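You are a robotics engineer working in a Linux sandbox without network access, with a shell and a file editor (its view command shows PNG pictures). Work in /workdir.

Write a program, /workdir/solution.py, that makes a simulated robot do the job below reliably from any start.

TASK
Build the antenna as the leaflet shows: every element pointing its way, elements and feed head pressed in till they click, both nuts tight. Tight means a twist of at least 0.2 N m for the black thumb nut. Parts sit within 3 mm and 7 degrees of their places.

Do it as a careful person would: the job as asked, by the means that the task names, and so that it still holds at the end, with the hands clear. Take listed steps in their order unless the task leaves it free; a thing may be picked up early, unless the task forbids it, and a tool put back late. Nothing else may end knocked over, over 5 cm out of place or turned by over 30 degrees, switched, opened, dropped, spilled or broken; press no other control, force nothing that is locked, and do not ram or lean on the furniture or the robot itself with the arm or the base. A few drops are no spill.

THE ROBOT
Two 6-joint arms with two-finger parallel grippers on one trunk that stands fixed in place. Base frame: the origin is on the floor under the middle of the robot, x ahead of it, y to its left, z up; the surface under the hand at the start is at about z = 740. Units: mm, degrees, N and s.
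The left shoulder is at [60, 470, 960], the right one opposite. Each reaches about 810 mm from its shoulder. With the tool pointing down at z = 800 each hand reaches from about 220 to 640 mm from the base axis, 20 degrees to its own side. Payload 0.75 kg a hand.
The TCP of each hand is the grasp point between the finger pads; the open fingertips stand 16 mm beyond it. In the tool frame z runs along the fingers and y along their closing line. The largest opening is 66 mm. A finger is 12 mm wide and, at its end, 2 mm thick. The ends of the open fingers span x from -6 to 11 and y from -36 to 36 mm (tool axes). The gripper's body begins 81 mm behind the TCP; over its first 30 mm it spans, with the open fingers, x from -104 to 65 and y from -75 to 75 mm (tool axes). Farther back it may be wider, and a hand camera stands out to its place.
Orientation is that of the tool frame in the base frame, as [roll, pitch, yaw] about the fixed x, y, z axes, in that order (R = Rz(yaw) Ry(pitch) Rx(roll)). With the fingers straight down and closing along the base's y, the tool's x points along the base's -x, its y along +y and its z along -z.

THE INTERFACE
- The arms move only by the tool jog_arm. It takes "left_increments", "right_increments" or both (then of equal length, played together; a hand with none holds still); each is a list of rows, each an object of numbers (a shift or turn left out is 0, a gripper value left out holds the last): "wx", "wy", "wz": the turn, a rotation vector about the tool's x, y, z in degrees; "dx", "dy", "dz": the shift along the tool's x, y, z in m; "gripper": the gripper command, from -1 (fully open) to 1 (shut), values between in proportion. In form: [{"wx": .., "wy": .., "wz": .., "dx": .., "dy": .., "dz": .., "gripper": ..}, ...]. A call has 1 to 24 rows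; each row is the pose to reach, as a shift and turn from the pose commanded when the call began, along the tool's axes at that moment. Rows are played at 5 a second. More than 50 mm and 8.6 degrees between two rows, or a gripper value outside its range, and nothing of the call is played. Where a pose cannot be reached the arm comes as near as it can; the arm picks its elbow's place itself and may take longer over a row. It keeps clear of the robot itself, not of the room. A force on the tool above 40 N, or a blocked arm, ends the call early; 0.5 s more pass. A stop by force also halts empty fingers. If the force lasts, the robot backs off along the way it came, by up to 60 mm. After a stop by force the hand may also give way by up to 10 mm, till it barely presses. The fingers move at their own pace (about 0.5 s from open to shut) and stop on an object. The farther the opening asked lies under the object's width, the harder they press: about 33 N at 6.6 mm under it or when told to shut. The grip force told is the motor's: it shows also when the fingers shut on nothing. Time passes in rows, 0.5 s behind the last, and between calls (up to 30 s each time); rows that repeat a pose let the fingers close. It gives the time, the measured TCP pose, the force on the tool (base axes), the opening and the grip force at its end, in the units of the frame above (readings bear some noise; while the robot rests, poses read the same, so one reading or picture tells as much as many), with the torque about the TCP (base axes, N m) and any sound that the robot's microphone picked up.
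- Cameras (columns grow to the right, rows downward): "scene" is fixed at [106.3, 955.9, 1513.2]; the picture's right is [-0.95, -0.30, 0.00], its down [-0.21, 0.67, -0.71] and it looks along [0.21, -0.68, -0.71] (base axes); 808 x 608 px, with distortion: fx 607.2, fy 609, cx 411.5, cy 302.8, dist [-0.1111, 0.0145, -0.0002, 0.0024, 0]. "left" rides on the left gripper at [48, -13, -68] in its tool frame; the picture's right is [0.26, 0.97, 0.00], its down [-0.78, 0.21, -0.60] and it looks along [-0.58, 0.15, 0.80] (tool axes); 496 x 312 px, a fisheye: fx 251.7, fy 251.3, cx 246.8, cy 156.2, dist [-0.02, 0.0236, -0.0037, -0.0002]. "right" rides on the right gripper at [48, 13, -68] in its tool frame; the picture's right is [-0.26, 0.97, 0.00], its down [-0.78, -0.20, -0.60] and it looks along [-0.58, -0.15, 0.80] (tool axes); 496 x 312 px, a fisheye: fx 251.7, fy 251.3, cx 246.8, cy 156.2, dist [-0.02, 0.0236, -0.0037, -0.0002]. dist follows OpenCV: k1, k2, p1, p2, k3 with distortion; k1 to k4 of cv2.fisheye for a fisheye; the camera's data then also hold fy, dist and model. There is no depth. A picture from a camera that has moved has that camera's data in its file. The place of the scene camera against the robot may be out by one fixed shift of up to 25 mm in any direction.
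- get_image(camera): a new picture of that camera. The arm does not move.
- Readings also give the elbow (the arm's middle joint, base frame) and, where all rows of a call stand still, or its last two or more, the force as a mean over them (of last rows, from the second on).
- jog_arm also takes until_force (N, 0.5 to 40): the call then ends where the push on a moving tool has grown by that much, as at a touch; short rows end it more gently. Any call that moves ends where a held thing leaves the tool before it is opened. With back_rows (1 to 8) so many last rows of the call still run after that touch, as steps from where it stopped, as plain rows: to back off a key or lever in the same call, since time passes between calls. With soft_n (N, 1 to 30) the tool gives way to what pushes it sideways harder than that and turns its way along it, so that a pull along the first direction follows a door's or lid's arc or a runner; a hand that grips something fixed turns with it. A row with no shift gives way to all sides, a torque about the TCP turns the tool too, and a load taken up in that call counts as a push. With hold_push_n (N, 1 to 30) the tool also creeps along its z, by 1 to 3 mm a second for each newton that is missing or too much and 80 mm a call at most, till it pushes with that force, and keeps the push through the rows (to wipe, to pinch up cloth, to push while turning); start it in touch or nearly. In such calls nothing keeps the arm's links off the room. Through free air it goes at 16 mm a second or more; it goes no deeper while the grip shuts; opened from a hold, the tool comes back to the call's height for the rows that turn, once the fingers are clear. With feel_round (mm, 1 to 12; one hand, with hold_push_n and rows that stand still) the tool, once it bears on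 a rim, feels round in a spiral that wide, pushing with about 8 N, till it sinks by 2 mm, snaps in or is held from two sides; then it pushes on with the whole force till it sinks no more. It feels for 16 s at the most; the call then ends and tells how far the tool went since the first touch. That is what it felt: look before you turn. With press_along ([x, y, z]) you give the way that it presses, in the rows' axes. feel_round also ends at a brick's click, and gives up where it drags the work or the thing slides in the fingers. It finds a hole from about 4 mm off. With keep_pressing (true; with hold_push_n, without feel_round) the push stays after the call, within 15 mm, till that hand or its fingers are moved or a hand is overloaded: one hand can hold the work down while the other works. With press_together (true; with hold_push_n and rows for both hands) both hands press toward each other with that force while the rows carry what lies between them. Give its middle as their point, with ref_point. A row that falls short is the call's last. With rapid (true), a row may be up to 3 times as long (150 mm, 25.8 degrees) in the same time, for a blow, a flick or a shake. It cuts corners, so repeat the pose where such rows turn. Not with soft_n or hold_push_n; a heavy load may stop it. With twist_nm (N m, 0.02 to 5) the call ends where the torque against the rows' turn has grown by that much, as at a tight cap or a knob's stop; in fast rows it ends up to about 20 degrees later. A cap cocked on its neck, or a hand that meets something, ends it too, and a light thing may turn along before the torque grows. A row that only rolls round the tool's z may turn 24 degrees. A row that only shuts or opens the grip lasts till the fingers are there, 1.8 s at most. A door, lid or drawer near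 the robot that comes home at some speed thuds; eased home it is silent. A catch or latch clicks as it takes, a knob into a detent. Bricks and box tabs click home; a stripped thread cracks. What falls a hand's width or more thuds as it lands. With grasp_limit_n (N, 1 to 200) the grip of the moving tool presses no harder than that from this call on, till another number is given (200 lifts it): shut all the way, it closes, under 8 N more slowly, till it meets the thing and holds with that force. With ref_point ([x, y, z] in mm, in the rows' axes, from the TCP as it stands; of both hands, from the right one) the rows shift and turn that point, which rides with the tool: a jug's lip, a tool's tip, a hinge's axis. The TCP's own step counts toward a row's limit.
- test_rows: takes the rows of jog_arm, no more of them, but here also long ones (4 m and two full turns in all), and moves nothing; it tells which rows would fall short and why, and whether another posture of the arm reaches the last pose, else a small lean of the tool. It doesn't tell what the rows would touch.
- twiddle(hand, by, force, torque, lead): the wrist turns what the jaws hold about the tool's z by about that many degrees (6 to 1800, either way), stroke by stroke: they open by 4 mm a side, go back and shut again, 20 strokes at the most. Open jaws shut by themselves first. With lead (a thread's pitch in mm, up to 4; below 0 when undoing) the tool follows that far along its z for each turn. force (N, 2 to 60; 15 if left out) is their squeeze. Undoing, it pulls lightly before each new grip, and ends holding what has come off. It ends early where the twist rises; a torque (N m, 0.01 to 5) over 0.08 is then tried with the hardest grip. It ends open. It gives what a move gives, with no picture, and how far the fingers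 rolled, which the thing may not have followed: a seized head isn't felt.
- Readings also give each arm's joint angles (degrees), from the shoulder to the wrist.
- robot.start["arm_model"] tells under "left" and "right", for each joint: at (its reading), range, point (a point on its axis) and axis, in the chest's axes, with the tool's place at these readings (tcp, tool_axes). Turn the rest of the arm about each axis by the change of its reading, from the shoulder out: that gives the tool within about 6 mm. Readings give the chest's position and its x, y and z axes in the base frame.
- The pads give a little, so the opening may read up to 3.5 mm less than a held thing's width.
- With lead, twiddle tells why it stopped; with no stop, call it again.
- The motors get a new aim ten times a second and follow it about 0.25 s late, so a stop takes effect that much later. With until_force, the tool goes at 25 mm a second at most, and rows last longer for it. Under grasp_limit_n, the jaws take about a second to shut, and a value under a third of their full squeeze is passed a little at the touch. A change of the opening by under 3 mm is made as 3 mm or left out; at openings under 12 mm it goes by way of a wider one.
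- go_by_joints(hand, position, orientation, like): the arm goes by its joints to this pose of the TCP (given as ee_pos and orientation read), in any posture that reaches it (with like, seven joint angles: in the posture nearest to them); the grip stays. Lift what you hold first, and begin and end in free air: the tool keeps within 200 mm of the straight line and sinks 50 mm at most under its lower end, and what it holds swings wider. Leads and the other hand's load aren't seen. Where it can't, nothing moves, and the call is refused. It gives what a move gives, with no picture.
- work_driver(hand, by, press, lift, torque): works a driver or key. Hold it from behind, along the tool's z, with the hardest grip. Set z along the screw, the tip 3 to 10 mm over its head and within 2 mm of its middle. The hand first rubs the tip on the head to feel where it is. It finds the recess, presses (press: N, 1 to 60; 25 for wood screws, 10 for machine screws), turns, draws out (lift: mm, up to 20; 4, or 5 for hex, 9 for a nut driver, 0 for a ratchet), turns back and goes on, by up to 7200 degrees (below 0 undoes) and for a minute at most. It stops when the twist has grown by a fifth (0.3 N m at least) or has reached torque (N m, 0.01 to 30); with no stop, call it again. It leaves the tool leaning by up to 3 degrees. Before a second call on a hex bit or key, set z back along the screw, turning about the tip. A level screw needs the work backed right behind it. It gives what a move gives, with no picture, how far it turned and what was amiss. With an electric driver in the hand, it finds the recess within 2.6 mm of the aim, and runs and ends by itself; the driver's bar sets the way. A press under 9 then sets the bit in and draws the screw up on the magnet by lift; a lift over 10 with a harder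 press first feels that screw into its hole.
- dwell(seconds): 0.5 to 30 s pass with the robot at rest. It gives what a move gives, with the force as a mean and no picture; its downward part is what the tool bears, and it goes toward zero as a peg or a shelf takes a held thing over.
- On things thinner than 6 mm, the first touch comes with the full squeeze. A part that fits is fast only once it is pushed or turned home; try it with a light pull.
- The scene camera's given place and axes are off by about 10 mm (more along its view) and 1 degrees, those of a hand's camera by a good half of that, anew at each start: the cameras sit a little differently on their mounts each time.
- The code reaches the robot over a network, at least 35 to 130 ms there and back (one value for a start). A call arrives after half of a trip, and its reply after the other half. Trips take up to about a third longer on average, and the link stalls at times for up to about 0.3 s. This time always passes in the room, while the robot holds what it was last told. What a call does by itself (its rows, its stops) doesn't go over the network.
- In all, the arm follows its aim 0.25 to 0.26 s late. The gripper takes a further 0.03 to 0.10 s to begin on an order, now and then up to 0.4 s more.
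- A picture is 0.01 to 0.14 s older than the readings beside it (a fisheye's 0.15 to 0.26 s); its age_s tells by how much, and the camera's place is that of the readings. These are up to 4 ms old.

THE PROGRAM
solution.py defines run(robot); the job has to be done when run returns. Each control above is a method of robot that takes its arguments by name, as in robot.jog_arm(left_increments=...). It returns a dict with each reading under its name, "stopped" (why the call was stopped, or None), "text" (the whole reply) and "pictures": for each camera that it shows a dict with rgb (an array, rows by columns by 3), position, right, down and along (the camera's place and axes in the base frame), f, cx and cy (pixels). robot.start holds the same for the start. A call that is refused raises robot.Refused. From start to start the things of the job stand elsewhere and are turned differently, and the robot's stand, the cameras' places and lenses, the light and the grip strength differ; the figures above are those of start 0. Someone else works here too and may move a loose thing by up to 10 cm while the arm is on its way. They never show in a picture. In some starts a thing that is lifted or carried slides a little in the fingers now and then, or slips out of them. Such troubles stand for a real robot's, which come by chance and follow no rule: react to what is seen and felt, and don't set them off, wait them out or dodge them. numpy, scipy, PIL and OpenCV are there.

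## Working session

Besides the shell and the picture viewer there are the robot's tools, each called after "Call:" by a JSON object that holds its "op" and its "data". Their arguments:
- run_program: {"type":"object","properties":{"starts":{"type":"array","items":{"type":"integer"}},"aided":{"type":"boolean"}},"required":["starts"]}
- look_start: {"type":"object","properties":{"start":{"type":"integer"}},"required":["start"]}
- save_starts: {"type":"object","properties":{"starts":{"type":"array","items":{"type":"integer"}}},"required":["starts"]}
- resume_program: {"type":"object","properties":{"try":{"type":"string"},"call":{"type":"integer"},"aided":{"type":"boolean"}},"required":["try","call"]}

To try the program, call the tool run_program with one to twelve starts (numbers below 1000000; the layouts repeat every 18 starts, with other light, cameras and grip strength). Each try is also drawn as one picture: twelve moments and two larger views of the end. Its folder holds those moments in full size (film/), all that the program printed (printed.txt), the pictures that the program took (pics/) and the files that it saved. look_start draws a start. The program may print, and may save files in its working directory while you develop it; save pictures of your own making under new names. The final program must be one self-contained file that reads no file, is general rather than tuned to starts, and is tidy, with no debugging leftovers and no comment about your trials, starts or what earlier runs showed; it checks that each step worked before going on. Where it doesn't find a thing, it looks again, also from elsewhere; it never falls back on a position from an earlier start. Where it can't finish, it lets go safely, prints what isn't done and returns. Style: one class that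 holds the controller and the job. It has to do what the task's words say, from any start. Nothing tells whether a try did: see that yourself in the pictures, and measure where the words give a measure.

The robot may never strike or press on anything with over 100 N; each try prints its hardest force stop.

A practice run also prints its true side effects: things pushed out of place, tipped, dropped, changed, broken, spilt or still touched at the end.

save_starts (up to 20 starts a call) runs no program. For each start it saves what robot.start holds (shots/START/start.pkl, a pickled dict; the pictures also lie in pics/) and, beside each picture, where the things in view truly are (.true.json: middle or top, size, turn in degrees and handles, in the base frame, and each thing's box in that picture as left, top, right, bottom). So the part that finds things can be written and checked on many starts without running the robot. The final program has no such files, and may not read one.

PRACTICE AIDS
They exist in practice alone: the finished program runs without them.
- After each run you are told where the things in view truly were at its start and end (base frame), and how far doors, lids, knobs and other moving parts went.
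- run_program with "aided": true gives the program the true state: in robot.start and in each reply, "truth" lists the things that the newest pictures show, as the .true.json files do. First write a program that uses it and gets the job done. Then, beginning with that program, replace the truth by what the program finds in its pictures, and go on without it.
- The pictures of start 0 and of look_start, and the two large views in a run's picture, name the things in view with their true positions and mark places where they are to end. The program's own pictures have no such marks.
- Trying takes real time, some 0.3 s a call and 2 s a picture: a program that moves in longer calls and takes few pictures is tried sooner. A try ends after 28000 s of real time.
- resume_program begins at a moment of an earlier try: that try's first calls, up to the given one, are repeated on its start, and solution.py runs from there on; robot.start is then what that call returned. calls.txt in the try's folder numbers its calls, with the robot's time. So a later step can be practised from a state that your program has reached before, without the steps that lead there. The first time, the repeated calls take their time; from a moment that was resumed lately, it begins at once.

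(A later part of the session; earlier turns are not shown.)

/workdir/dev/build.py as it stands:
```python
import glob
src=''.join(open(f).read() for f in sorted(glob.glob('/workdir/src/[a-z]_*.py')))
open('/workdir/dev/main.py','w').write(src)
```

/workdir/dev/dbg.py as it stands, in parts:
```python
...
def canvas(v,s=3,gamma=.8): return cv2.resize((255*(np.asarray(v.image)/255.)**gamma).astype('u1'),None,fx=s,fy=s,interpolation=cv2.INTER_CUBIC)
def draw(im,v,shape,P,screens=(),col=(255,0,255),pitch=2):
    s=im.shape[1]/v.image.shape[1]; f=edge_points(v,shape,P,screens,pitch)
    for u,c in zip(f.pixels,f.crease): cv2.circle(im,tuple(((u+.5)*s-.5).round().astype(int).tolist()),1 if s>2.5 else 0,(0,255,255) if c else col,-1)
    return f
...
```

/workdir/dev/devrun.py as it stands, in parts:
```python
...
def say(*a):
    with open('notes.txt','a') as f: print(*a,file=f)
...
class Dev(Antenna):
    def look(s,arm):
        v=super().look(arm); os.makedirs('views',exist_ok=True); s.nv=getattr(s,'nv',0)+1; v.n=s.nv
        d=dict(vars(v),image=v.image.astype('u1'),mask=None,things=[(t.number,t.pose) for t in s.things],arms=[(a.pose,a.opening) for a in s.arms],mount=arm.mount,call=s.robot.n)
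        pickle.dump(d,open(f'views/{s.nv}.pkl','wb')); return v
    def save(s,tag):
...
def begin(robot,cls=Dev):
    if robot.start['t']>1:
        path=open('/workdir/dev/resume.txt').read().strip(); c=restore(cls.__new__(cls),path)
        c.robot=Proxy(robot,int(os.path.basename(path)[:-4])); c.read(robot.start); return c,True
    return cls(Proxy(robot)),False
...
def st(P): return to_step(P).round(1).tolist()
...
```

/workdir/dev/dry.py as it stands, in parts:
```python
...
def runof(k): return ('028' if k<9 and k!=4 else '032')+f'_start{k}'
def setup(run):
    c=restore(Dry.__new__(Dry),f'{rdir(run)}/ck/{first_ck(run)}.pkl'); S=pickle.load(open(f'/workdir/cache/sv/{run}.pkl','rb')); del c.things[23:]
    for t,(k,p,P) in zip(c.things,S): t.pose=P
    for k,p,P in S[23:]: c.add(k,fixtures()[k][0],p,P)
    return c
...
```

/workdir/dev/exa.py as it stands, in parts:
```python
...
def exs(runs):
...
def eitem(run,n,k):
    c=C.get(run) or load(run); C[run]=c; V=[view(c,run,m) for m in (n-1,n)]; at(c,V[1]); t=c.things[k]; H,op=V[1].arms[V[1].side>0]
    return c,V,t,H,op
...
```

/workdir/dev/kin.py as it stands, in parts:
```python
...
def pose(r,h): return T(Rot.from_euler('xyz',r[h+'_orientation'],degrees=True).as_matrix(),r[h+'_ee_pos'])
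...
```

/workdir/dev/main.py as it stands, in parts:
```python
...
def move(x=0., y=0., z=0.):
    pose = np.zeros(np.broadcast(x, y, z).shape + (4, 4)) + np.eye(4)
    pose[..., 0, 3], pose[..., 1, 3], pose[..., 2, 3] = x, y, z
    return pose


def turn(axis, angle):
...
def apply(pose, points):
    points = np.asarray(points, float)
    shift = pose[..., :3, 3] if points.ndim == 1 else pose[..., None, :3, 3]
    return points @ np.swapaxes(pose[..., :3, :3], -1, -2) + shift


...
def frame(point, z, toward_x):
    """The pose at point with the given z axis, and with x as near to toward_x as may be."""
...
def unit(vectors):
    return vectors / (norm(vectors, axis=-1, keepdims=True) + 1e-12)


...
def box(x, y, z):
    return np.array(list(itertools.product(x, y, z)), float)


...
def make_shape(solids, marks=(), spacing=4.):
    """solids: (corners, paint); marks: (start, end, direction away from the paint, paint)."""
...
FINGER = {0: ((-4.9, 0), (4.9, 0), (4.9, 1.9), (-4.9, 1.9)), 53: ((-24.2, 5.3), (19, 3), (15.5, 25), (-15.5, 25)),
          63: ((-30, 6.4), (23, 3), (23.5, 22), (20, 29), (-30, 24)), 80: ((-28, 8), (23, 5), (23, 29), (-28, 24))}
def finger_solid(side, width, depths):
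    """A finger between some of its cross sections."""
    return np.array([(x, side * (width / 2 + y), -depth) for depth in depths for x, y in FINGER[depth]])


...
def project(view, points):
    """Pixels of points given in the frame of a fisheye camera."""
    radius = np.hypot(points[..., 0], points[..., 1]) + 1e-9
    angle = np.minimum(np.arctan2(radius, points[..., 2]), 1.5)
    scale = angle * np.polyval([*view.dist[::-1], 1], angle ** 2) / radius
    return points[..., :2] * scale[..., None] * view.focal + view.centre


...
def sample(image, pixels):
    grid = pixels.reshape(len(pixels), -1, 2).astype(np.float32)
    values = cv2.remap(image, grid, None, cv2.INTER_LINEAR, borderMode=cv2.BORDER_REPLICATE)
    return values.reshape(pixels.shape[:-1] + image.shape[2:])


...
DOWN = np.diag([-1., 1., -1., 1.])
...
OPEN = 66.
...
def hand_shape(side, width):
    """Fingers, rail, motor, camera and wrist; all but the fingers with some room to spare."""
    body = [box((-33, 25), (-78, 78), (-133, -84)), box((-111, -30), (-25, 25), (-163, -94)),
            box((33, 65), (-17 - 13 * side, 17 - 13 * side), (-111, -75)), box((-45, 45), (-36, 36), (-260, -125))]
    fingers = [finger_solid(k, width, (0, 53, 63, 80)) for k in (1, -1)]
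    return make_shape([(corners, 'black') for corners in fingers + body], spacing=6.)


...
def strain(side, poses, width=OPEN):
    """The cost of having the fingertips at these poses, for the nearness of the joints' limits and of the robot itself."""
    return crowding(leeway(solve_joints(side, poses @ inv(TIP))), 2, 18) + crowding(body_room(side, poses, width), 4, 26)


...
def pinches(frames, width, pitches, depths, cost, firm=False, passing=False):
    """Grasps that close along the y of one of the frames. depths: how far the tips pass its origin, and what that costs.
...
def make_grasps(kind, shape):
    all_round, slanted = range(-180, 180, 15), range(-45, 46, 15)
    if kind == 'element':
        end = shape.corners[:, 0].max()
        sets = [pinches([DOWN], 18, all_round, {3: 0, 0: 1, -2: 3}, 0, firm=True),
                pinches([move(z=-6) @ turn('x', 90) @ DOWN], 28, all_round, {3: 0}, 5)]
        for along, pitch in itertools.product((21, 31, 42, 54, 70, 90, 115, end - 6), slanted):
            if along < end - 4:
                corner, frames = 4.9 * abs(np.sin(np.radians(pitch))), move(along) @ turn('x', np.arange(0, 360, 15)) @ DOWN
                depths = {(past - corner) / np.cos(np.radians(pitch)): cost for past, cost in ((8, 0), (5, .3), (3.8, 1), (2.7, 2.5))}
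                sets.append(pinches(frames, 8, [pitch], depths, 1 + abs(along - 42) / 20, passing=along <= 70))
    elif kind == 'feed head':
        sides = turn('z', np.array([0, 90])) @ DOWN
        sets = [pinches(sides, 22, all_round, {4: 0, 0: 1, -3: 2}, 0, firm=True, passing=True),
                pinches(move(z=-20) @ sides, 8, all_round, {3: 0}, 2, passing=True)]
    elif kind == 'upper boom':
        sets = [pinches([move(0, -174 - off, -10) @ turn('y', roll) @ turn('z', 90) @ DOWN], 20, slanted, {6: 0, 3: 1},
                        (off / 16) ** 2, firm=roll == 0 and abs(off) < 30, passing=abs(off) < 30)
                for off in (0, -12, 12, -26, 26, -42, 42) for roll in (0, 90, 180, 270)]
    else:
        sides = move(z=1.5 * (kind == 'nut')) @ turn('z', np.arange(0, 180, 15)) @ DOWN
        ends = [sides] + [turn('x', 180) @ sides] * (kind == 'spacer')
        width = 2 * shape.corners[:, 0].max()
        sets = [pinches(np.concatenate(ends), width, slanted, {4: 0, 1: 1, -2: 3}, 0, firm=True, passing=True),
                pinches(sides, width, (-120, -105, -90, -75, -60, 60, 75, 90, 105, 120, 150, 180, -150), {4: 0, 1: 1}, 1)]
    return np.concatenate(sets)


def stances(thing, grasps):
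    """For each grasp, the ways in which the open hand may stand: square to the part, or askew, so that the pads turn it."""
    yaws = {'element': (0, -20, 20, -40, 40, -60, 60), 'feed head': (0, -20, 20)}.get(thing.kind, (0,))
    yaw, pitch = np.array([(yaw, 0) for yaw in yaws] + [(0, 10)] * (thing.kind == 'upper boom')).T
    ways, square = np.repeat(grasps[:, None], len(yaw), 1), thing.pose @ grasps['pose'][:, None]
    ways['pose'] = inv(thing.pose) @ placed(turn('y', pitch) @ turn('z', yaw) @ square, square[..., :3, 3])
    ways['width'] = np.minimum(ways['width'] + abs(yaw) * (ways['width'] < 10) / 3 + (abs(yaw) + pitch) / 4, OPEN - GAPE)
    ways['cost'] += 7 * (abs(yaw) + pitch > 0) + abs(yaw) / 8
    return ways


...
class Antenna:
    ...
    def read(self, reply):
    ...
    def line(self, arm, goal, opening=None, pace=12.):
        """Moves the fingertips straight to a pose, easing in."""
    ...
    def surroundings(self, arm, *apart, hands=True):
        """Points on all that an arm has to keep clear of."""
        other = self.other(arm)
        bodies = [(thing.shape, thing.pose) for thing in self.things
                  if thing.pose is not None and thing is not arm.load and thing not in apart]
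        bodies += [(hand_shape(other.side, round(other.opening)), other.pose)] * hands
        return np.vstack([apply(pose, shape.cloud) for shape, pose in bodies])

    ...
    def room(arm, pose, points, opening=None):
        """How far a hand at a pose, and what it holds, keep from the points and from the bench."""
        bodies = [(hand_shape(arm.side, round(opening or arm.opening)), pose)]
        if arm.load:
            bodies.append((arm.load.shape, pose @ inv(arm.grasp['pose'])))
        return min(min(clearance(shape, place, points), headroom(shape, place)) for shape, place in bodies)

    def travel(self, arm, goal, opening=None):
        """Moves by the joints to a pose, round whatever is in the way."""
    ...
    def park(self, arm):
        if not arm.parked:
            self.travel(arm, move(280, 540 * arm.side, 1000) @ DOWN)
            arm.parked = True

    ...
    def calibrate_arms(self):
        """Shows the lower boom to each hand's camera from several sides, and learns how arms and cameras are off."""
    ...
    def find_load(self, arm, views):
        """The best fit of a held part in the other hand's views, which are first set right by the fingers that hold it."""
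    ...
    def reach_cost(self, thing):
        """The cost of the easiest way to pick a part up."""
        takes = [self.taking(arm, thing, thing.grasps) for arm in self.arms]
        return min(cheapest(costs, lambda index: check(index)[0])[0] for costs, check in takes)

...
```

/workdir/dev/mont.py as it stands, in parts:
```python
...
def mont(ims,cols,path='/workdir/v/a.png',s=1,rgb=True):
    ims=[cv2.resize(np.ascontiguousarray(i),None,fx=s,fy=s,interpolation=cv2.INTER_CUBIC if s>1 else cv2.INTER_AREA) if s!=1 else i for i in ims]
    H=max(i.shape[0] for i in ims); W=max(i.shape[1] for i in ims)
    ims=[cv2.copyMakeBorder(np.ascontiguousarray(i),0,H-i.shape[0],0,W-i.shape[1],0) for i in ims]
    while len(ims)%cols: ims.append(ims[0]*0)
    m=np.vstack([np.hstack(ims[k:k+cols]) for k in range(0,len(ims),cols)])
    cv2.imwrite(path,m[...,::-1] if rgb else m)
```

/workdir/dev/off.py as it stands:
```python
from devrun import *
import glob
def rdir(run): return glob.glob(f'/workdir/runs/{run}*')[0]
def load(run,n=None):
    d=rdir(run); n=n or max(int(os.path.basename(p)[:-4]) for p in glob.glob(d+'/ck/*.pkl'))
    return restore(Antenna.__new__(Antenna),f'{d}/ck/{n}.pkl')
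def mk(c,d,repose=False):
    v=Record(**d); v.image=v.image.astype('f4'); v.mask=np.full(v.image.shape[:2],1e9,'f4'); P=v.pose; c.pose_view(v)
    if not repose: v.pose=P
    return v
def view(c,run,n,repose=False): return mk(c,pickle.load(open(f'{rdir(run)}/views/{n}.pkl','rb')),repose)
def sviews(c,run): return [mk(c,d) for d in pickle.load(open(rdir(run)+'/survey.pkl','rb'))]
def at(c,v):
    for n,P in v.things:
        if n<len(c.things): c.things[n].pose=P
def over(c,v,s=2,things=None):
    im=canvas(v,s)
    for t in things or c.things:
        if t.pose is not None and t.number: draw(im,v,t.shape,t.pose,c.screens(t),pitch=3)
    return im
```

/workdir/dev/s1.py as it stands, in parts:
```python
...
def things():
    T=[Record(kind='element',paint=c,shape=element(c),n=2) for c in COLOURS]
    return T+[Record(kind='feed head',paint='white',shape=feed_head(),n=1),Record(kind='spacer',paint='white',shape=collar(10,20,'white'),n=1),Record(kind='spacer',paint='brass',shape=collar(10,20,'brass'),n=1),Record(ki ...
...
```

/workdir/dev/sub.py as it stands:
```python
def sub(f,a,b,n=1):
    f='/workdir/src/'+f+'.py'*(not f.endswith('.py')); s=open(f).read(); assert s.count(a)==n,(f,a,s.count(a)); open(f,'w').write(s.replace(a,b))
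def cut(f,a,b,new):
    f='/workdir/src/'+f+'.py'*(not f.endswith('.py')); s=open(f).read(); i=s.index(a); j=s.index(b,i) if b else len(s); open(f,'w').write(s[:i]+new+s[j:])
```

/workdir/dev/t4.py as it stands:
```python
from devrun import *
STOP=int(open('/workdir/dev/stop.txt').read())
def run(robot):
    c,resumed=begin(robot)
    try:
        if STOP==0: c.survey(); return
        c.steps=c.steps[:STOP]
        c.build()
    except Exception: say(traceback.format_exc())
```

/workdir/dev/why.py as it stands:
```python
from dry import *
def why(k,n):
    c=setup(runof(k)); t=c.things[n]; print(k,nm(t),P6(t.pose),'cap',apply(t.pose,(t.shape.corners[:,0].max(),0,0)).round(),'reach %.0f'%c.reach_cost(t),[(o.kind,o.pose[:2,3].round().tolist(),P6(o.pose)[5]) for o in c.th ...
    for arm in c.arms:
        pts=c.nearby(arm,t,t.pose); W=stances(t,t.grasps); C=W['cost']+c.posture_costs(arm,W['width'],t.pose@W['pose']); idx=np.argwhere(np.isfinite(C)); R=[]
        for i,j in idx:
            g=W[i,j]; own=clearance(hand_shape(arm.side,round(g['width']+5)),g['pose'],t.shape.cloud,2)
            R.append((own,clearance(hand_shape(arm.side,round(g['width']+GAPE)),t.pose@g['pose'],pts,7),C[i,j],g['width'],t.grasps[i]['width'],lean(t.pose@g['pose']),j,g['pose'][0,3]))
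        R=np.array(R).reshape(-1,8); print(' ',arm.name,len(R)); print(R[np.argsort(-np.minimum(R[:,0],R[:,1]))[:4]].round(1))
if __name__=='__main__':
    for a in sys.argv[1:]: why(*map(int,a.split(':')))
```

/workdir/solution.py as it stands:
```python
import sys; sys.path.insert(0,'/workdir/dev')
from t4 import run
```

```bash
cd /workdir/dev; export OMP_NUM_THREADS=1 OPENBLAS_NUM_THREADS=1; grep -n -A8 "^FINGER\|^TIP" main.py | head -24; cat > hv.py <<'E'
from exa import *
ims=[]
for run,n,k,d,b in exs('036')[:int(sys.argv[1])][-2:]:
    c,V,t,H,op=eitem(run,n,k); a=c.arms[V[1].side>0]; a.pose,a.opening,a.load=H,op,t; c.find_load(a,V)
    for v in V:
        im=canvas(v,2); draw(im,v,hand_shape(a.side,round(op)),H,[],pitch=5); ims.append(im)
mont(ims,2)
E
python3 hv.py 2
```

```text
289:FINGER = {0: ((-4.9, 0), (4.9, 0), (4.9, 1.9), (-4.9, 1.9)), 53: ((-24.2, 5.3), (19, 3), (15.5, 25), (-15.5, 25)),
290-          63: ((-30, 6.4), (23, 3), (23.5, 22), (20, 29), (-30, 24)), 80: ((-28, 8), (23, 5), (23, 29), (-28, 24))}
291-
292-
293-def finger_solid(side, width, depths):
294-    """A finger between some of its cross sections."""
295-    return np.array([(x, side * (width / 2 + y), -depth) for depth in depths for x, y in FINGER[depth]])
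296-
297-
--
458:TIP = move(3.8, 0, 15.6)                    # the grip frame, midway between the fingertips, in the tool frame
459-UPPER_ARM, FOREARM, HAND, BEND = 305.853, 300., 199.744, 11.227
460-LOWEST = np.array([-170, -95, 23, -165, 14, -170])
461-HIGHEST = np.array([170, 66, 170, 165, 121, 170])
462-SAG = np.array([0, .75, .3, 0, 0, 0])        # how far each joint rests from its aim, friction aside
463-FRICTION = np.array([.13, .9, .22, .08, .2, .12])   # how far each joint lags behind its aim
464-CAUTION = np.array([.8, .25, .8, .8, .8, .8])       # the share of that lag that is left out when a nudge turns back
465-STIFFNESS = np.array([4.7, 4.7, 4.7, 1.9, 1.9, 1.9])    # N m per degree
466-OPEN = 66.Traceback (most recent call last):
  File "/workdir/dev/hv.py", line 4, in <module>
    c,V,t,H,op=eitem(run,n,k); a=c.arms[V[1].side>0]; a.pose,a.opening,a.load=H,op,t; c.find_load(a,V)
               ~~~~~^^^^^^^^^
  File "/workdir/dev/exa.py", line 13, in eitem
    c=C.get(run) or load(run); C[run]=c; V=[view(c,run,m) for m in (n-1,n)]; at(c,V[1]); t=c.things[k]; H,op=V[1].arms[V[1].side>0]
                                                                                           ~~~~~~~~^^^
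TypeError: list indices must be integers or slices, not NoneType
```

View /workdir/v/a.png

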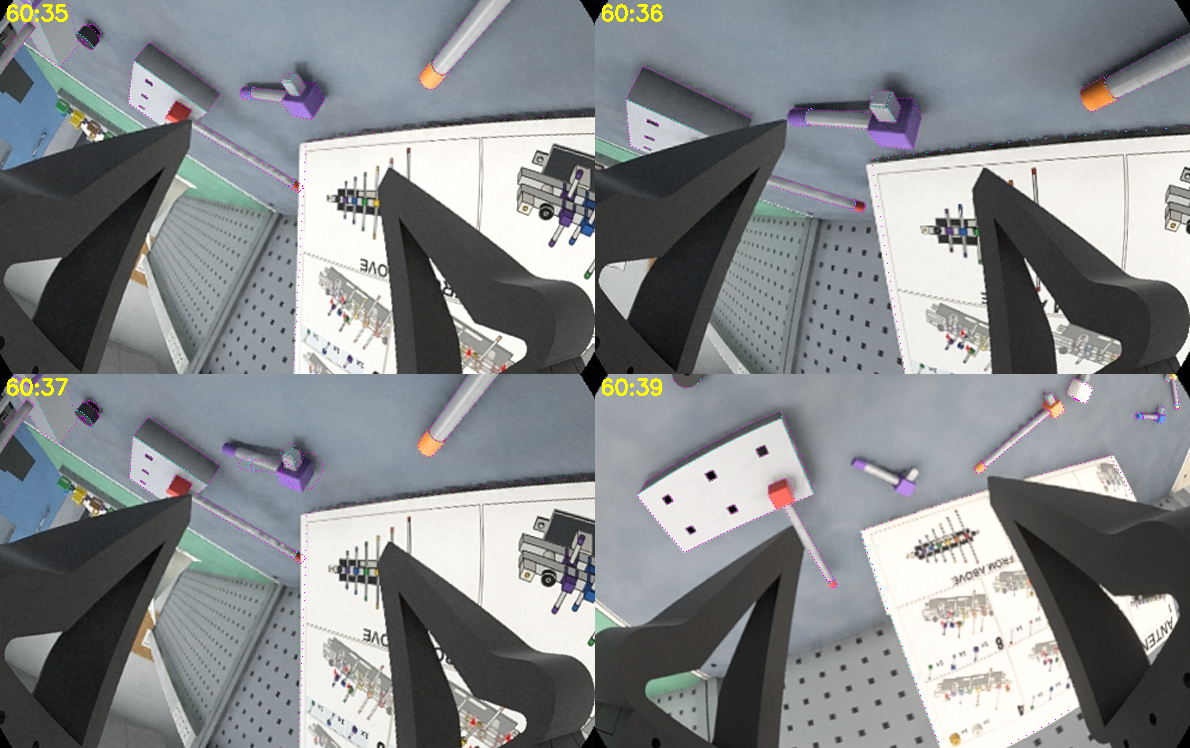

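```bash
cd /workdir/dev; export OMP_NUM_THREADS=1 OPENBLAS_NUM_THREADS=1; sed -i "s/exs('036')\[/[e for e in exs('036') if e[2]][/" hv.py; python3 hv.py 2
```

```text
(no output)
```

View /workdir/v/a.png

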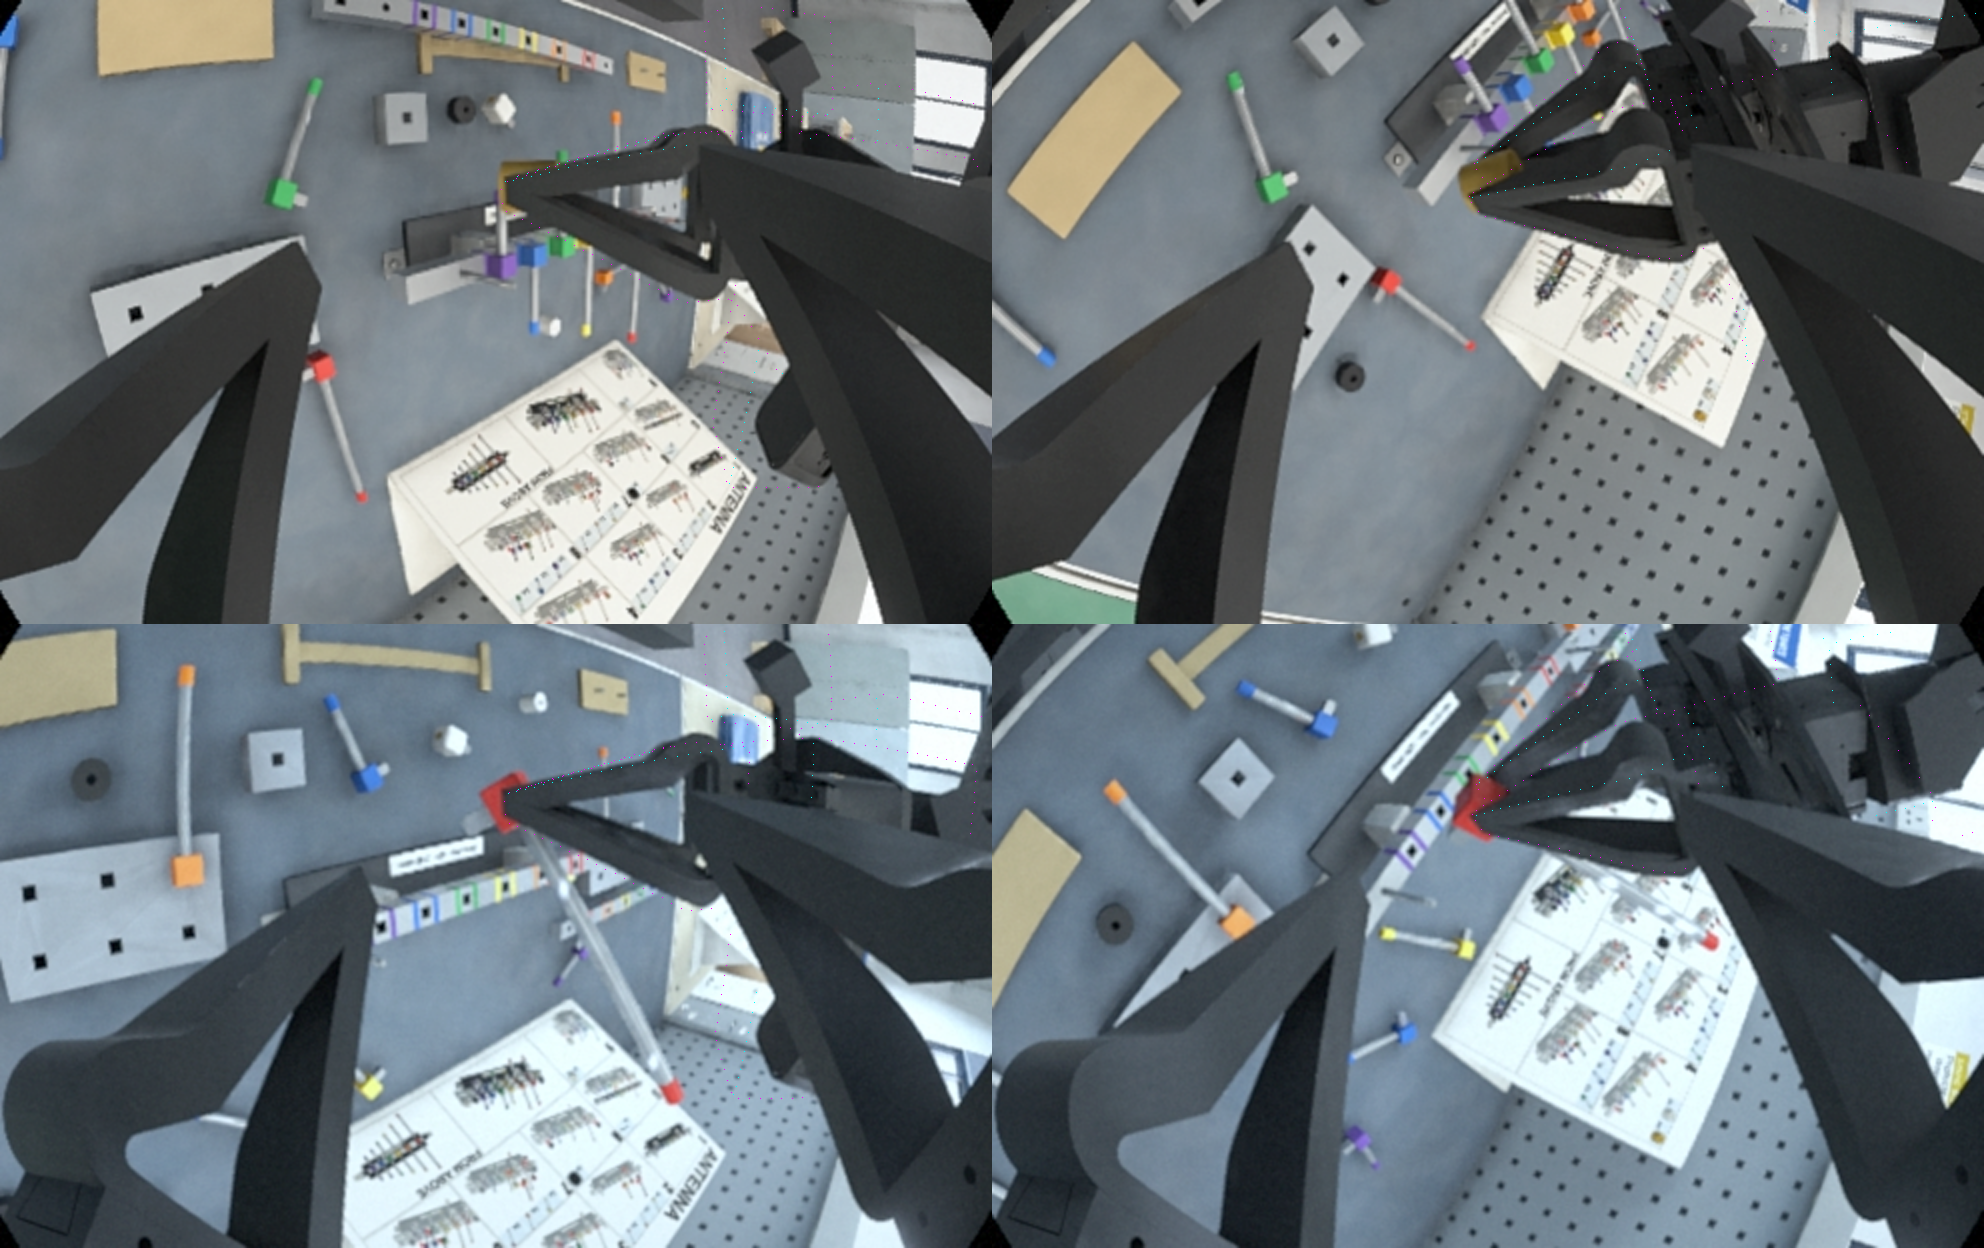

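```bash
cd /workdir/dev; cat > t5.py <<'E'
from devrun import *
def run(robot):
    c,_=begin(robot)
    try:
        c.calibrate_arms(); c.read(c.reply); L,R=c.arms; c.park(R); c.save('cal')
        for yaw in (0,-45,-90,-135,180,90):
            try:
                c.park(R); c.travel(L,move(380,90,900)@turn('z',yaw)@turn('x',0)@DOWN,12)
                tgt=apply(L.pose,(0,0,-90))
                # camera level with the plane z=-90, looking along +y
                for roll in (0,):
                    best=None
                    for sp in range(0,360,15):
                      for px,py in ((0,-.3),(0,-.15),(.3,-.3),(-.3,-.3)):
                        d=unit(np.array([px,py,1.])); A=frame((0,0,0),d,(1,0,0)); B=frame(tgt-[0,230,0],(0,1,0),(1,0,0))@turn('z',sp)
                        P=B@inv(A)@inv(R.mount); k=float(strain(R.side,P[None])[0])+(0 if c.room(R,P,c.surroundings(R))>12 else np.inf)+abs(px)+abs(py+.3)
                        if best is None or k<best[0]: best=k,P
                    c.travel(R,best[1],OPEN); c.look(R); say(yaw,c.nv,best[0])
            except Exception: say(traceback.format_exc())
        c.save('end'); c.park(R)
    except Exception: say(traceback.format_exc())
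E
cd ..; printf "import sys; sys.path.insert(0,'/workdir/dev')\nfrom t5 import run\n" > solution.py
```

```text
(no output)
```

Call:
{"op": "run_program", "data": {"starts": [8]}}

```text
start 8: the program ran to its end; ended at 206 s after 100 calls; force stops 0; side effects: none; picture: runs/037_start8/film.png
truly, at the start (base frame, mm): upper boom middle [300.0, 120.0, 758.0], turned -90.0 degrees; red antenna element middle [431.0, 576.0, 747.0], turned -6.0 degrees; red antenna element middle [586.0, -125.0, 760.0], turned -90.0 degrees; orange antenna element middle [382.0, 127.0, 747.0], turned -88.0 degrees; orange antenna element middle [381.0, -311.0, 747.0], turned -95.0 degrees; yellow antenna element middle [385.0, 245.0, 747.0], turned -124.0 degrees; yellow antenna element middle [521.0, -310.0, 747.0], turned -46.0 degrees; green antenna element middle [570.0, 626.0, 747.0], turned 48.0 degrees; green antenna element middle [609.0, 144.0, 747.0], turned 46.0 degrees; blue antenna element middle [407.0, 436.0, 747.0], turned 57.0 degrees; blue antenna element middle [551.0, 19.0, 752.0], turned 44.0 degrees; purple antenna element middle [608.0, 250.0, 748.0], turned 133.0 degrees; purple antenna element middle [657.0, -263.0, 748.0], turned 52.0 degrees; brass spacer middle [344.0, 342.0, 750.0], turned -19.0 degrees; white spacer middle [446.0, 75.0, 750.0], turned 130.0 degrees; black thumb nut middle [638.0, -72.0, 748.0], turned -29.0 degrees
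truly, at the end (base frame, mm): upper boom middle [300.0, 120.0, 758.0], turned -90.0 degrees; red antenna element middle [431.0, 576.0, 747.0], turned -6.0 degrees; red antenna element middle [586.0, -125.0, 760.0], turned -90.0 degrees; orange antenna element middle [382.0, 127.0, 747.0], turned -88.0 degrees; orange antenna element middle [381.0, -311.0, 747.0], turned -95.0 degrees; yellow antenna element middle [385.0, 245.0, 747.0], turned -124.0 degrees; green antenna element middle [570.0, 626.0, 747.0], turned 48.0 degrees; green antenna element middle [609.0, 144.0, 747.0], turned 46.0 degrees; blue antenna element middle [407.0, 436.0, 747.0], turned 57.0 degrees; blue antenna element middle [551.0, 19.0, 752.0], turned 44.0 degrees; purple antenna element middle [608.0, 250.0, 748.0], turned 133.0 degrees; purple antenna element middle [657.0, -263.0, 748.0], turned 52.0 degrees; brass spacer middle [344.0, 342.0, 750.0], turned -19.0 degrees; white spacer middle [446.0, 75.0, 750.0], turned 130.0 degrees; black thumb nut middle [638.0, -72.0, 748.0], turned -29.0 degrees; black thumb nut middle [394.0, -56.0, 748.0], turned 46.0 degrees
```

```bash
cd /workdir; printf "import sys; sys.path.insert(0,'/workdir/dev')\nfrom t4 import run\n" > solution.py; cd dev; export OMP_NUM_THREADS=1 OPENBLAS_NUM_THREADS=1; cut -c1-150 ../runs/037_start8/notes.txt | tail -12; cat > hv2.py <<'E'
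from off import *
run='037_start8'; c=load(run); ims=[]
def orth(v,H,op):
    # rectify onto the plane through the hand's axis that faces the camera
    e=apply(inv(H),v.pose[:3,3]); u=np.cross((0,0,1),unit(e*[1,1,0])); u=np.round(u/ np.abs(u).max()*1.2).clip(-1,1); u=unit(u)
    a,b=np.meshgrid(np.arange(-130,130,.4),np.arange(-190,20,.4)); P=a[...,None]*u+b[...,None]*np.array([0,0,1.])
    q=project(v,apply(inv(v.pose)@H,P.reshape(-1,3)).reshape(P.shape)); im=np.clip((sample(v.image,q)/255)**.55*300,0,255).astype('u1')
    def px(p):
        d=p-e; n=np.cross(u,(0,0,1)); p=e+d*(-(e@n)/(d@n)); return (int((p@u+130)/.4),int((p[2]+190)/.4))
    S=hand_shape(1,round(op))
    for E in S.edges:
        cv2.line(im,px(E[:3]),px(E[3:6]),(255,0,255),1)
    cv2.putText(im,str(u.round(1))+str(e.round()),(5,20),0,.6,(255,255,0),2); return im
for n in map(int,sys.argv[1:]):
    v=view(c,run,n); H,op=v.arms[0]; F=make_shape([(finger_solid(s,op,(0,53)),'black') for s in (1,-1)]); r=fit([v],F,H,[3,3,3,.3,.3,.3],[],(10,6,3,2,1.5)); print(n,r.score,st(inv(H)@r.pose)); ims.append(orth(v,r.pose if r.score>.4 else H,op))
mont(ims,3)
E
python3 hv2.py 17 18 19 20 21 22
```

```text
== ck 56 cal t=96 real=72 cpu=6 view=16
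0 17 0.0
-45 18 0.0
-90 19 0.0
-135 20 0.0
180 21 0.0
90 22 0.0
== ck 98 end t=200 real=140 cpu=7 view=22
17 0.3896312407913329 [-0.4, -0.0, 0.3, -0.0, 0.0, 0.0]
18 0.3290136538269249 [-1.7, 0.9, 1.7, -0.0, -0.0, -0.0]
19 0.41555189852147967 [0.5, -0.2, 0.4, -0.0, 0.0, 0.0]
20 0.345372563860411 [-2.0, -1.1, 1.1, 0.0, 0.0, 0.0]
21 0.48304308455027883 [-1.1, -0.2, -0.4, -0.0, 0.0, -0.0]
22 0.7928761311441311 [-0.1, 0.4, -1.3, -0.0, 0.0, -0.0]
```

View /workdir/v/a.png

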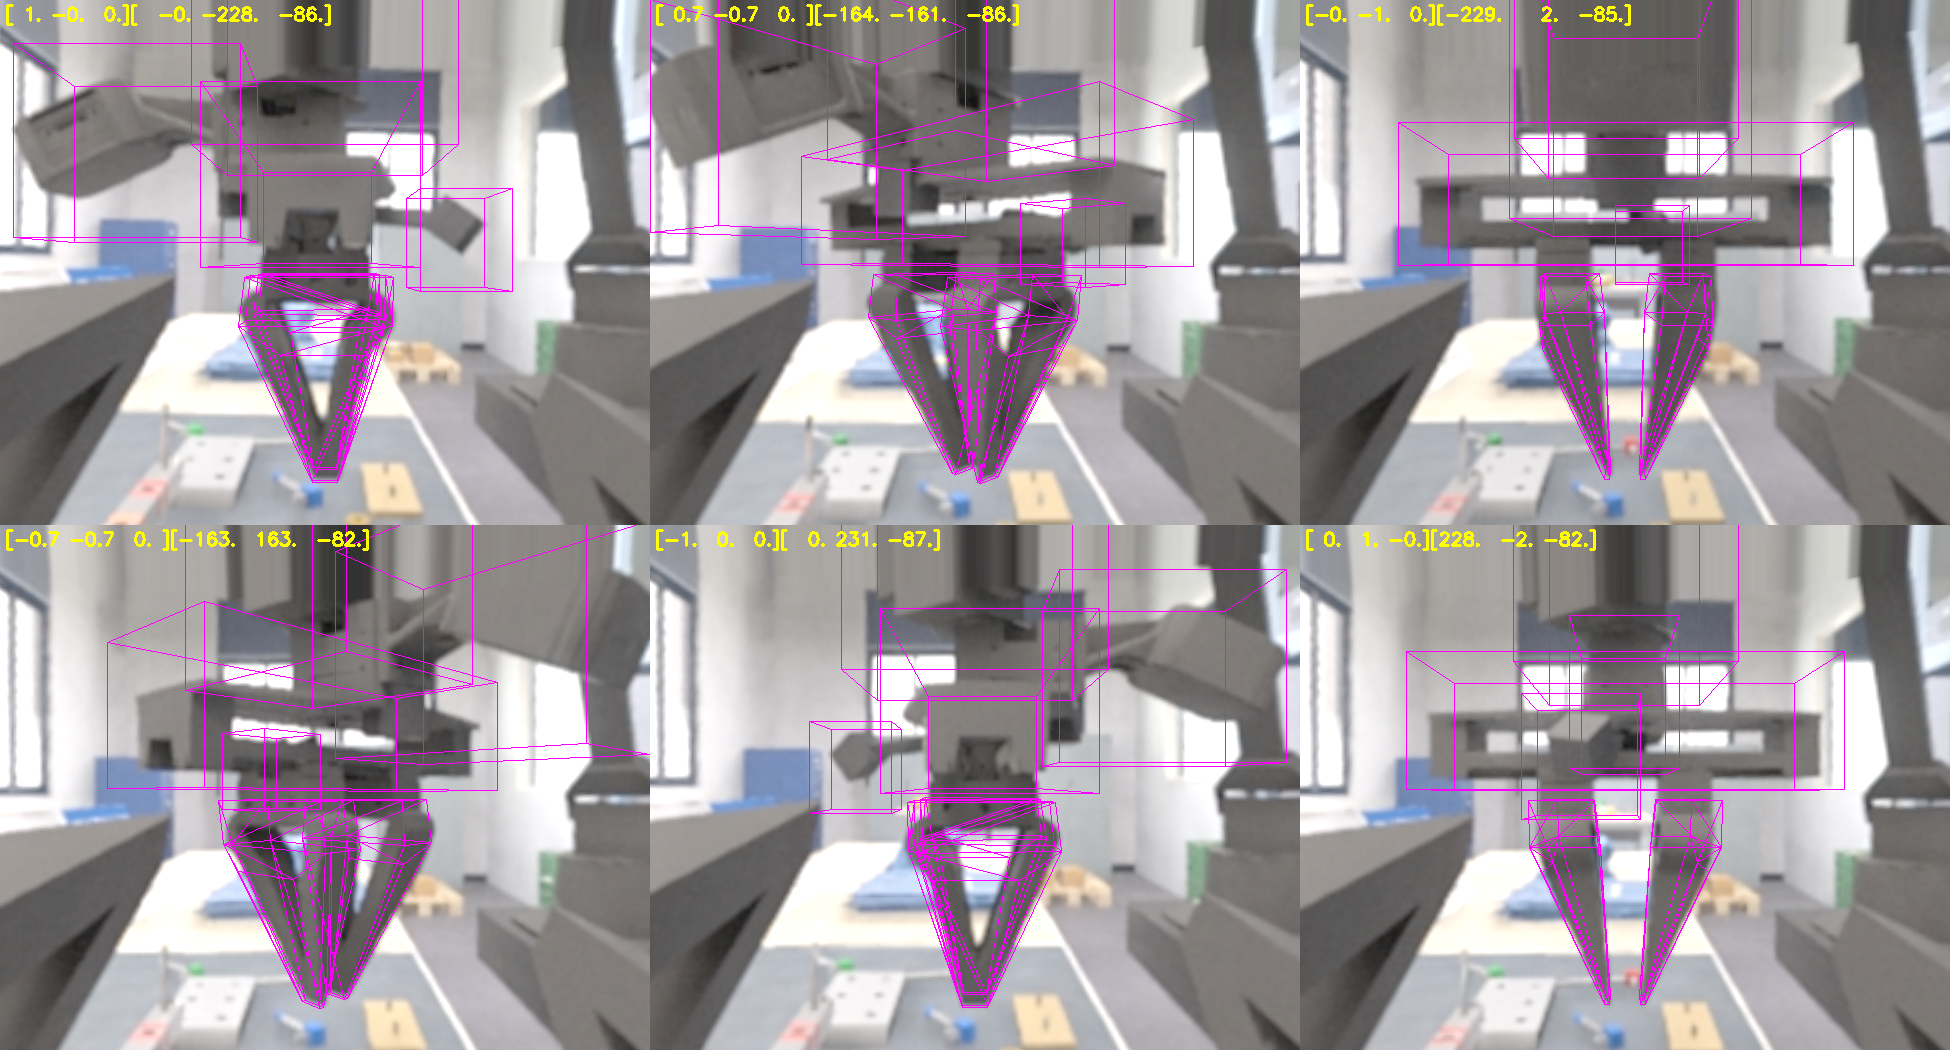

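```bash
cd /workdir/dev; export OMP_NUM_THREADS=1 OPENBLAS_NUM_THREADS=1; cat > ed.py <<'E'
from sub import *
sub('c_models',"80: ((-28, 8), (23, 5), (23, 29), (-28, 24))}","90: ((-24, 7), (19, 5), (19, 29), (-24, 27))}")
cut('g_plan','''    """Fingers, rail, motor''','''    return make_shape([(corners, 'black') for corners in fingers''','''    """Fingers, rail, the housings on either side of it, and wrist; all but the fingers with a little room to spare."""
    body = [box((-20, 18), (-78, 78), (-120, -88)), box((15, 64), (-14 - 13 * side, 14 - 13 * side), (-113, -86)),
            np.vstack([box((-115, -20), (-25, 25), (-160, -106)), box((-44, -20), (-25, 25), (-99,))]),
            box((-45, 35), (-36, 36), (-260, -120))]
    fingers = [finger_solid(k, width, FINGER) for k in (1, -1)]
''')
E
grep -n "finger_solid(" main.py; python3 ed.py; grep -n "finger_solid(" ../src/*.py | cut -c1-200
```

```text
293:def finger_solid(side, width, depths):
581:    fingers = make_shape([(finger_solid(side, width, depths), 'black') for side in (1, -1) for depths in ((0, 53), (53, 63, 80))],
802:    fingers = [finger_solid(k, width, (0, 53, 63, 80)) for k in (1, -1)]
1528:        thing, fingers = arm.load, make_shape([(finger_solid(side, arm.opening, (0, 53)), 'black') for side in (1, -1)])
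../src/c_models.py:115:def finger_solid(side, width, depths):
../src/f_find.py:33:    fingers = make_shape([(finger_solid(side, width, depths), 'black') for side in (1, -1) for depths in ((0, 53), (53, 63, 80))],
../src/g_plan.py:17:    fingers = [finger_solid(k, width, FINGER) for k in (1, -1)]
../src/i_look.py:351:        thing, fingers = arm.load, make_shape([(finger_solid(side, arm.opening, (0, 53)), 'black') for side in (1, -1)])
```

```bash
cd /workdir/dev; export OMP_NUM_THREADS=1 OPENBLAS_NUM_THREADS=1; cat > ed.py <<'E'
from sub import *
sub('c_models',"90: ((-24, 7), (19, 5), (19, 29), (-24, 27))}","80: ((-28, 8), (23, 5), (23, 29), (-28, 24)),\n          90: ((-22, 8), (17, 5), (17, 29), (-22, 26))}")
E
python3 ed.py; python3 build.py; python3 ex8.py | head -22; python3 why.py 8:10;  python3 hv2.py 17 19 21 >/dev/null
```

```text
left 5411
0 20 0
[[ -4.3  35.  -70.   30.  330.   19.   14.5   2. ]
 [ -5.7  68.  -80.   50.  300.   13.7  41.6   2. ]
 [ -6.3  35.  -70.   30.  150.   19.   14.5   0. ]
 [ -7.   68.  -20.   25.  105.   18.4  24.1   0. ]]
20 45 0
[[ -2.4  35.  -80.   45.   90.   42.3  45.    2. ]
 [ -2.6  50.  -60.   25.  150.   28.   12.2   2. ]
 [ -3.7  50.  -70.   30.  345.   33.8   7.4   3. ]
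 [ -4.1  50.  -80.   45.   90.   42.3  45.    3. ]]
45 60 0
[[  0.4  50.  -70.   30.  255.   54.9  28.9   2. ]
 [  0.   68.  -70.   30.  255.   54.9  28.9   4. ]
 [ -1.6  50.  -70.   35.   75.   53.5  33.6   3. ]
 [ -2.8  68.  -50.   25.   60.   52.9  21.5   2. ]]
60 90 1
[[  2.1  68.  -60.   25.  240.   62.   21.5   4. ]
 [  0.5  68.  -50.   25.  225.   67.8  17.4   4. ]
 [ -0.   50.  -60.   25.  240.   62.   21.5   0. ]
 [ -2.1  68.  -60.   25.  225.   76.9  17.4   4. ]]
right 1931
8 blue element10 [536.0, -5.9, 758.9, -90.0, 11.6, 60.0] cap [571.  55. 744.] reach inf [('element', [522.0, -127.0], -0.1), ('spacer', [452.0, 74.0], 0.4), ('nut', [644.0, -74.0], 0.3)]
  left 765
[[ 0.6 -2.6 26.7 19.7  8.  50.8  1.  21.3]
 [ 0.9 -2.6 54.4 43.   8.  39.9  6.  20.6]
 [ 0.5 -2.6 54.5 43.   8.  39.9  6.  20.6]
 [ 2.  -2.6 27.5 31.3  8.  39.9  4.  20.6]]
  right 189
[[ 1.7 -2.7 38.4 19.7  8.  45.5  2.  31.8]
 [ 2.  -2.7 37.2 19.7  8.  45.5  2.  31.1]
 [-0.8 -2.7 33.7 19.7  8.  45.5  2.  22.5]
 [-0.8 -2.8 22.8 19.7  8.  45.5  2.  21.8]]
```

View /workdir/v/a.png

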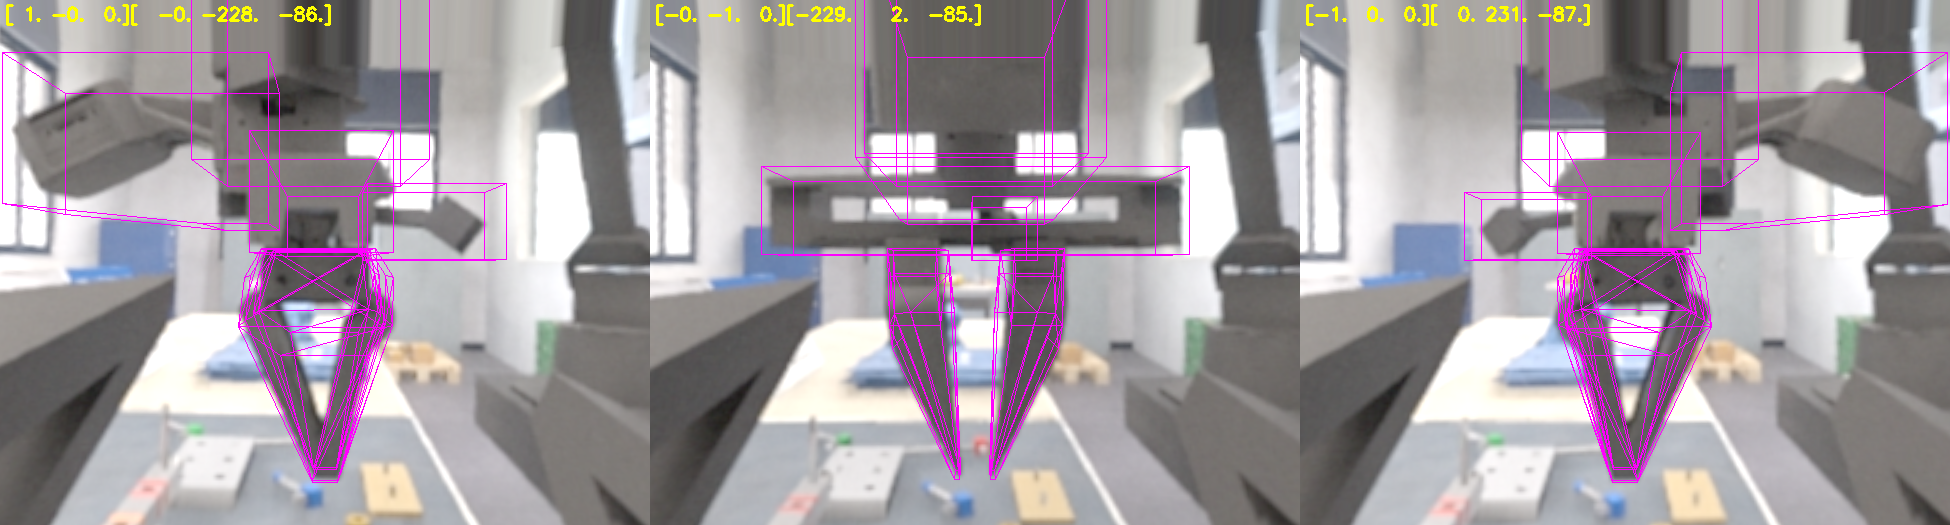

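```bash
cd /workdir/dev; export OMP_NUM_THREADS=1 OPENBLAS_NUM_THREADS=1; cat > ex9.py <<'E'
from dry import *
c=setup(runof(8)); t=c.things[10]; P0=t.pose; end=t.shape.corners[:,0].max()
for name,pv in (('block',apply(P0,(0,0,0))),('cap',apply(P0,(end,0,0)))):
    out=[]
    for a in range(-120,61,15):
        t.pose=move(*pv)@turn('z',a)@move(*-pv)@P0; out.append((a,round(min(99,c.reach_cost(t)))))
    print(name,out)
for d in range(0,360,45):
    out=[]
    for l in (15,30,45,60):
        t.pose=move(l*np.cos(np.radians(d)),l*np.sin(np.radians(d)))@P0; out.append(round(min(99,c.reach_cost(t))))
    print(d,out)
E
time python3 ex9.py
```

```text
block [(-120, 15), (-105, 15), (-90, 17), (-75, 24), (-60, 35), (-45, 99), (-30, 56), (-15, 65), (0, 99), (15, 99), (30, 99), (45, 44), (60, 43)]
cap [(-120, 37), (-105, 25), (-90, 25), (-75, 27), (-60, 22), (-45, 45), (-30, 37), (-15, 61), (0, 99), (15, 99), (30, 99), (45, 99), (60, 99)]
0 [99, 78, 99, 99]
45 [99, 33, 29, 35]
90 [99, 79, 67, 30]
135 [60, 36, 37, 26]
180 [43, 23, 28, 24]
225 [61, 37, 13, 11]
270 [99, 61, 23, 9]
315 [99, 99, 32, 12]
real	0m49.674s
user	0m49.355s
sys	0m0.312s
```

```bash
cd /workdir/dev; export OMP_NUM_THREADS=1 OPENBLAS_NUM_THREADS=1; cat > ed.py <<'E'
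from sub import *
sub('g_plan','''                pinches([move(z=-6) @ turn('x', 90) @ DOWN], 28, all_round, {3: 0}, 5)]
''','''                pinches([move(z=-6) @ turn('x', 90) @ DOWN], 28, all_round, {3: 0}, 5),
                pinches([turn('z', 90) @ DOWN], 18, [pitch for pitch in all_round if 30 <= pitch % 90 <= 60], {-5: 0}, 6)]
''')
sub('g_plan','''    """For each grasp, the ways in which the open hand may stand: square to the part, or askew, so that the pads turn it."""
''','''    """For each grasp, the ways in which the open hand may stand: square to the part, or askew, so that the pads turn it.
    A rod turns far, a block only a little, and neither while the peg stands in a hole."""
''')
sub('g_plan','''    ways['cost'] += 7 * (abs(yaw) + pitch > 0) + abs(yaw) / 8
''','''    ways['cost'] += 7 * (abs(yaw) + pitch > 0) + abs(yaw) / 8
    ways['cost'][abs(yaw) > np.where(grasps['width'][:, None] < 10, 60, 20) * (thing.pose[2, 2] < .9)] = np.inf
''')
E
python3 ed.py; python3 build.py; cat > rc.py <<'E'
from dry import *
for k in map(int,sys.argv[1:]):
    c=setup(runof(k)); R=[(nm(t),round(min(99,c.reach_cost(t)))) for t in c.things if t.loose and t.pose is not None]
    print(k,[r for r in R if r[1]>13],flush=True)
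E
(python3 rc.py 0 1 2 3 4 5 6 7 8 > /tmp/a.txt &  python3 rc.py 9 10 11 12 13 14 15 16 17 > /tmp/b.txt; wait); cat /tmp/a.txt /tmp/b.txt
```

```text
0 [('purple element13', 23)]
1 []
2 [('purple element12', 14)]
3 [('yellow element6', 14)]
4 []
5 []
6 [('purple element12', 26)]
7 []
8 [('green element9', 15), ('blue element10', 99), ('black nut17', 16)]
9 []
10 [('yellow element7', 20)]
11 [('white feed head19', 18)]
12 [('black nut18', 14)]
13 []
14 [('yellow element7', 17)]
15 [('blue element11', 16), ('white feed head19', 21)]
16 [('yellow element6', 22)]
17 []
```

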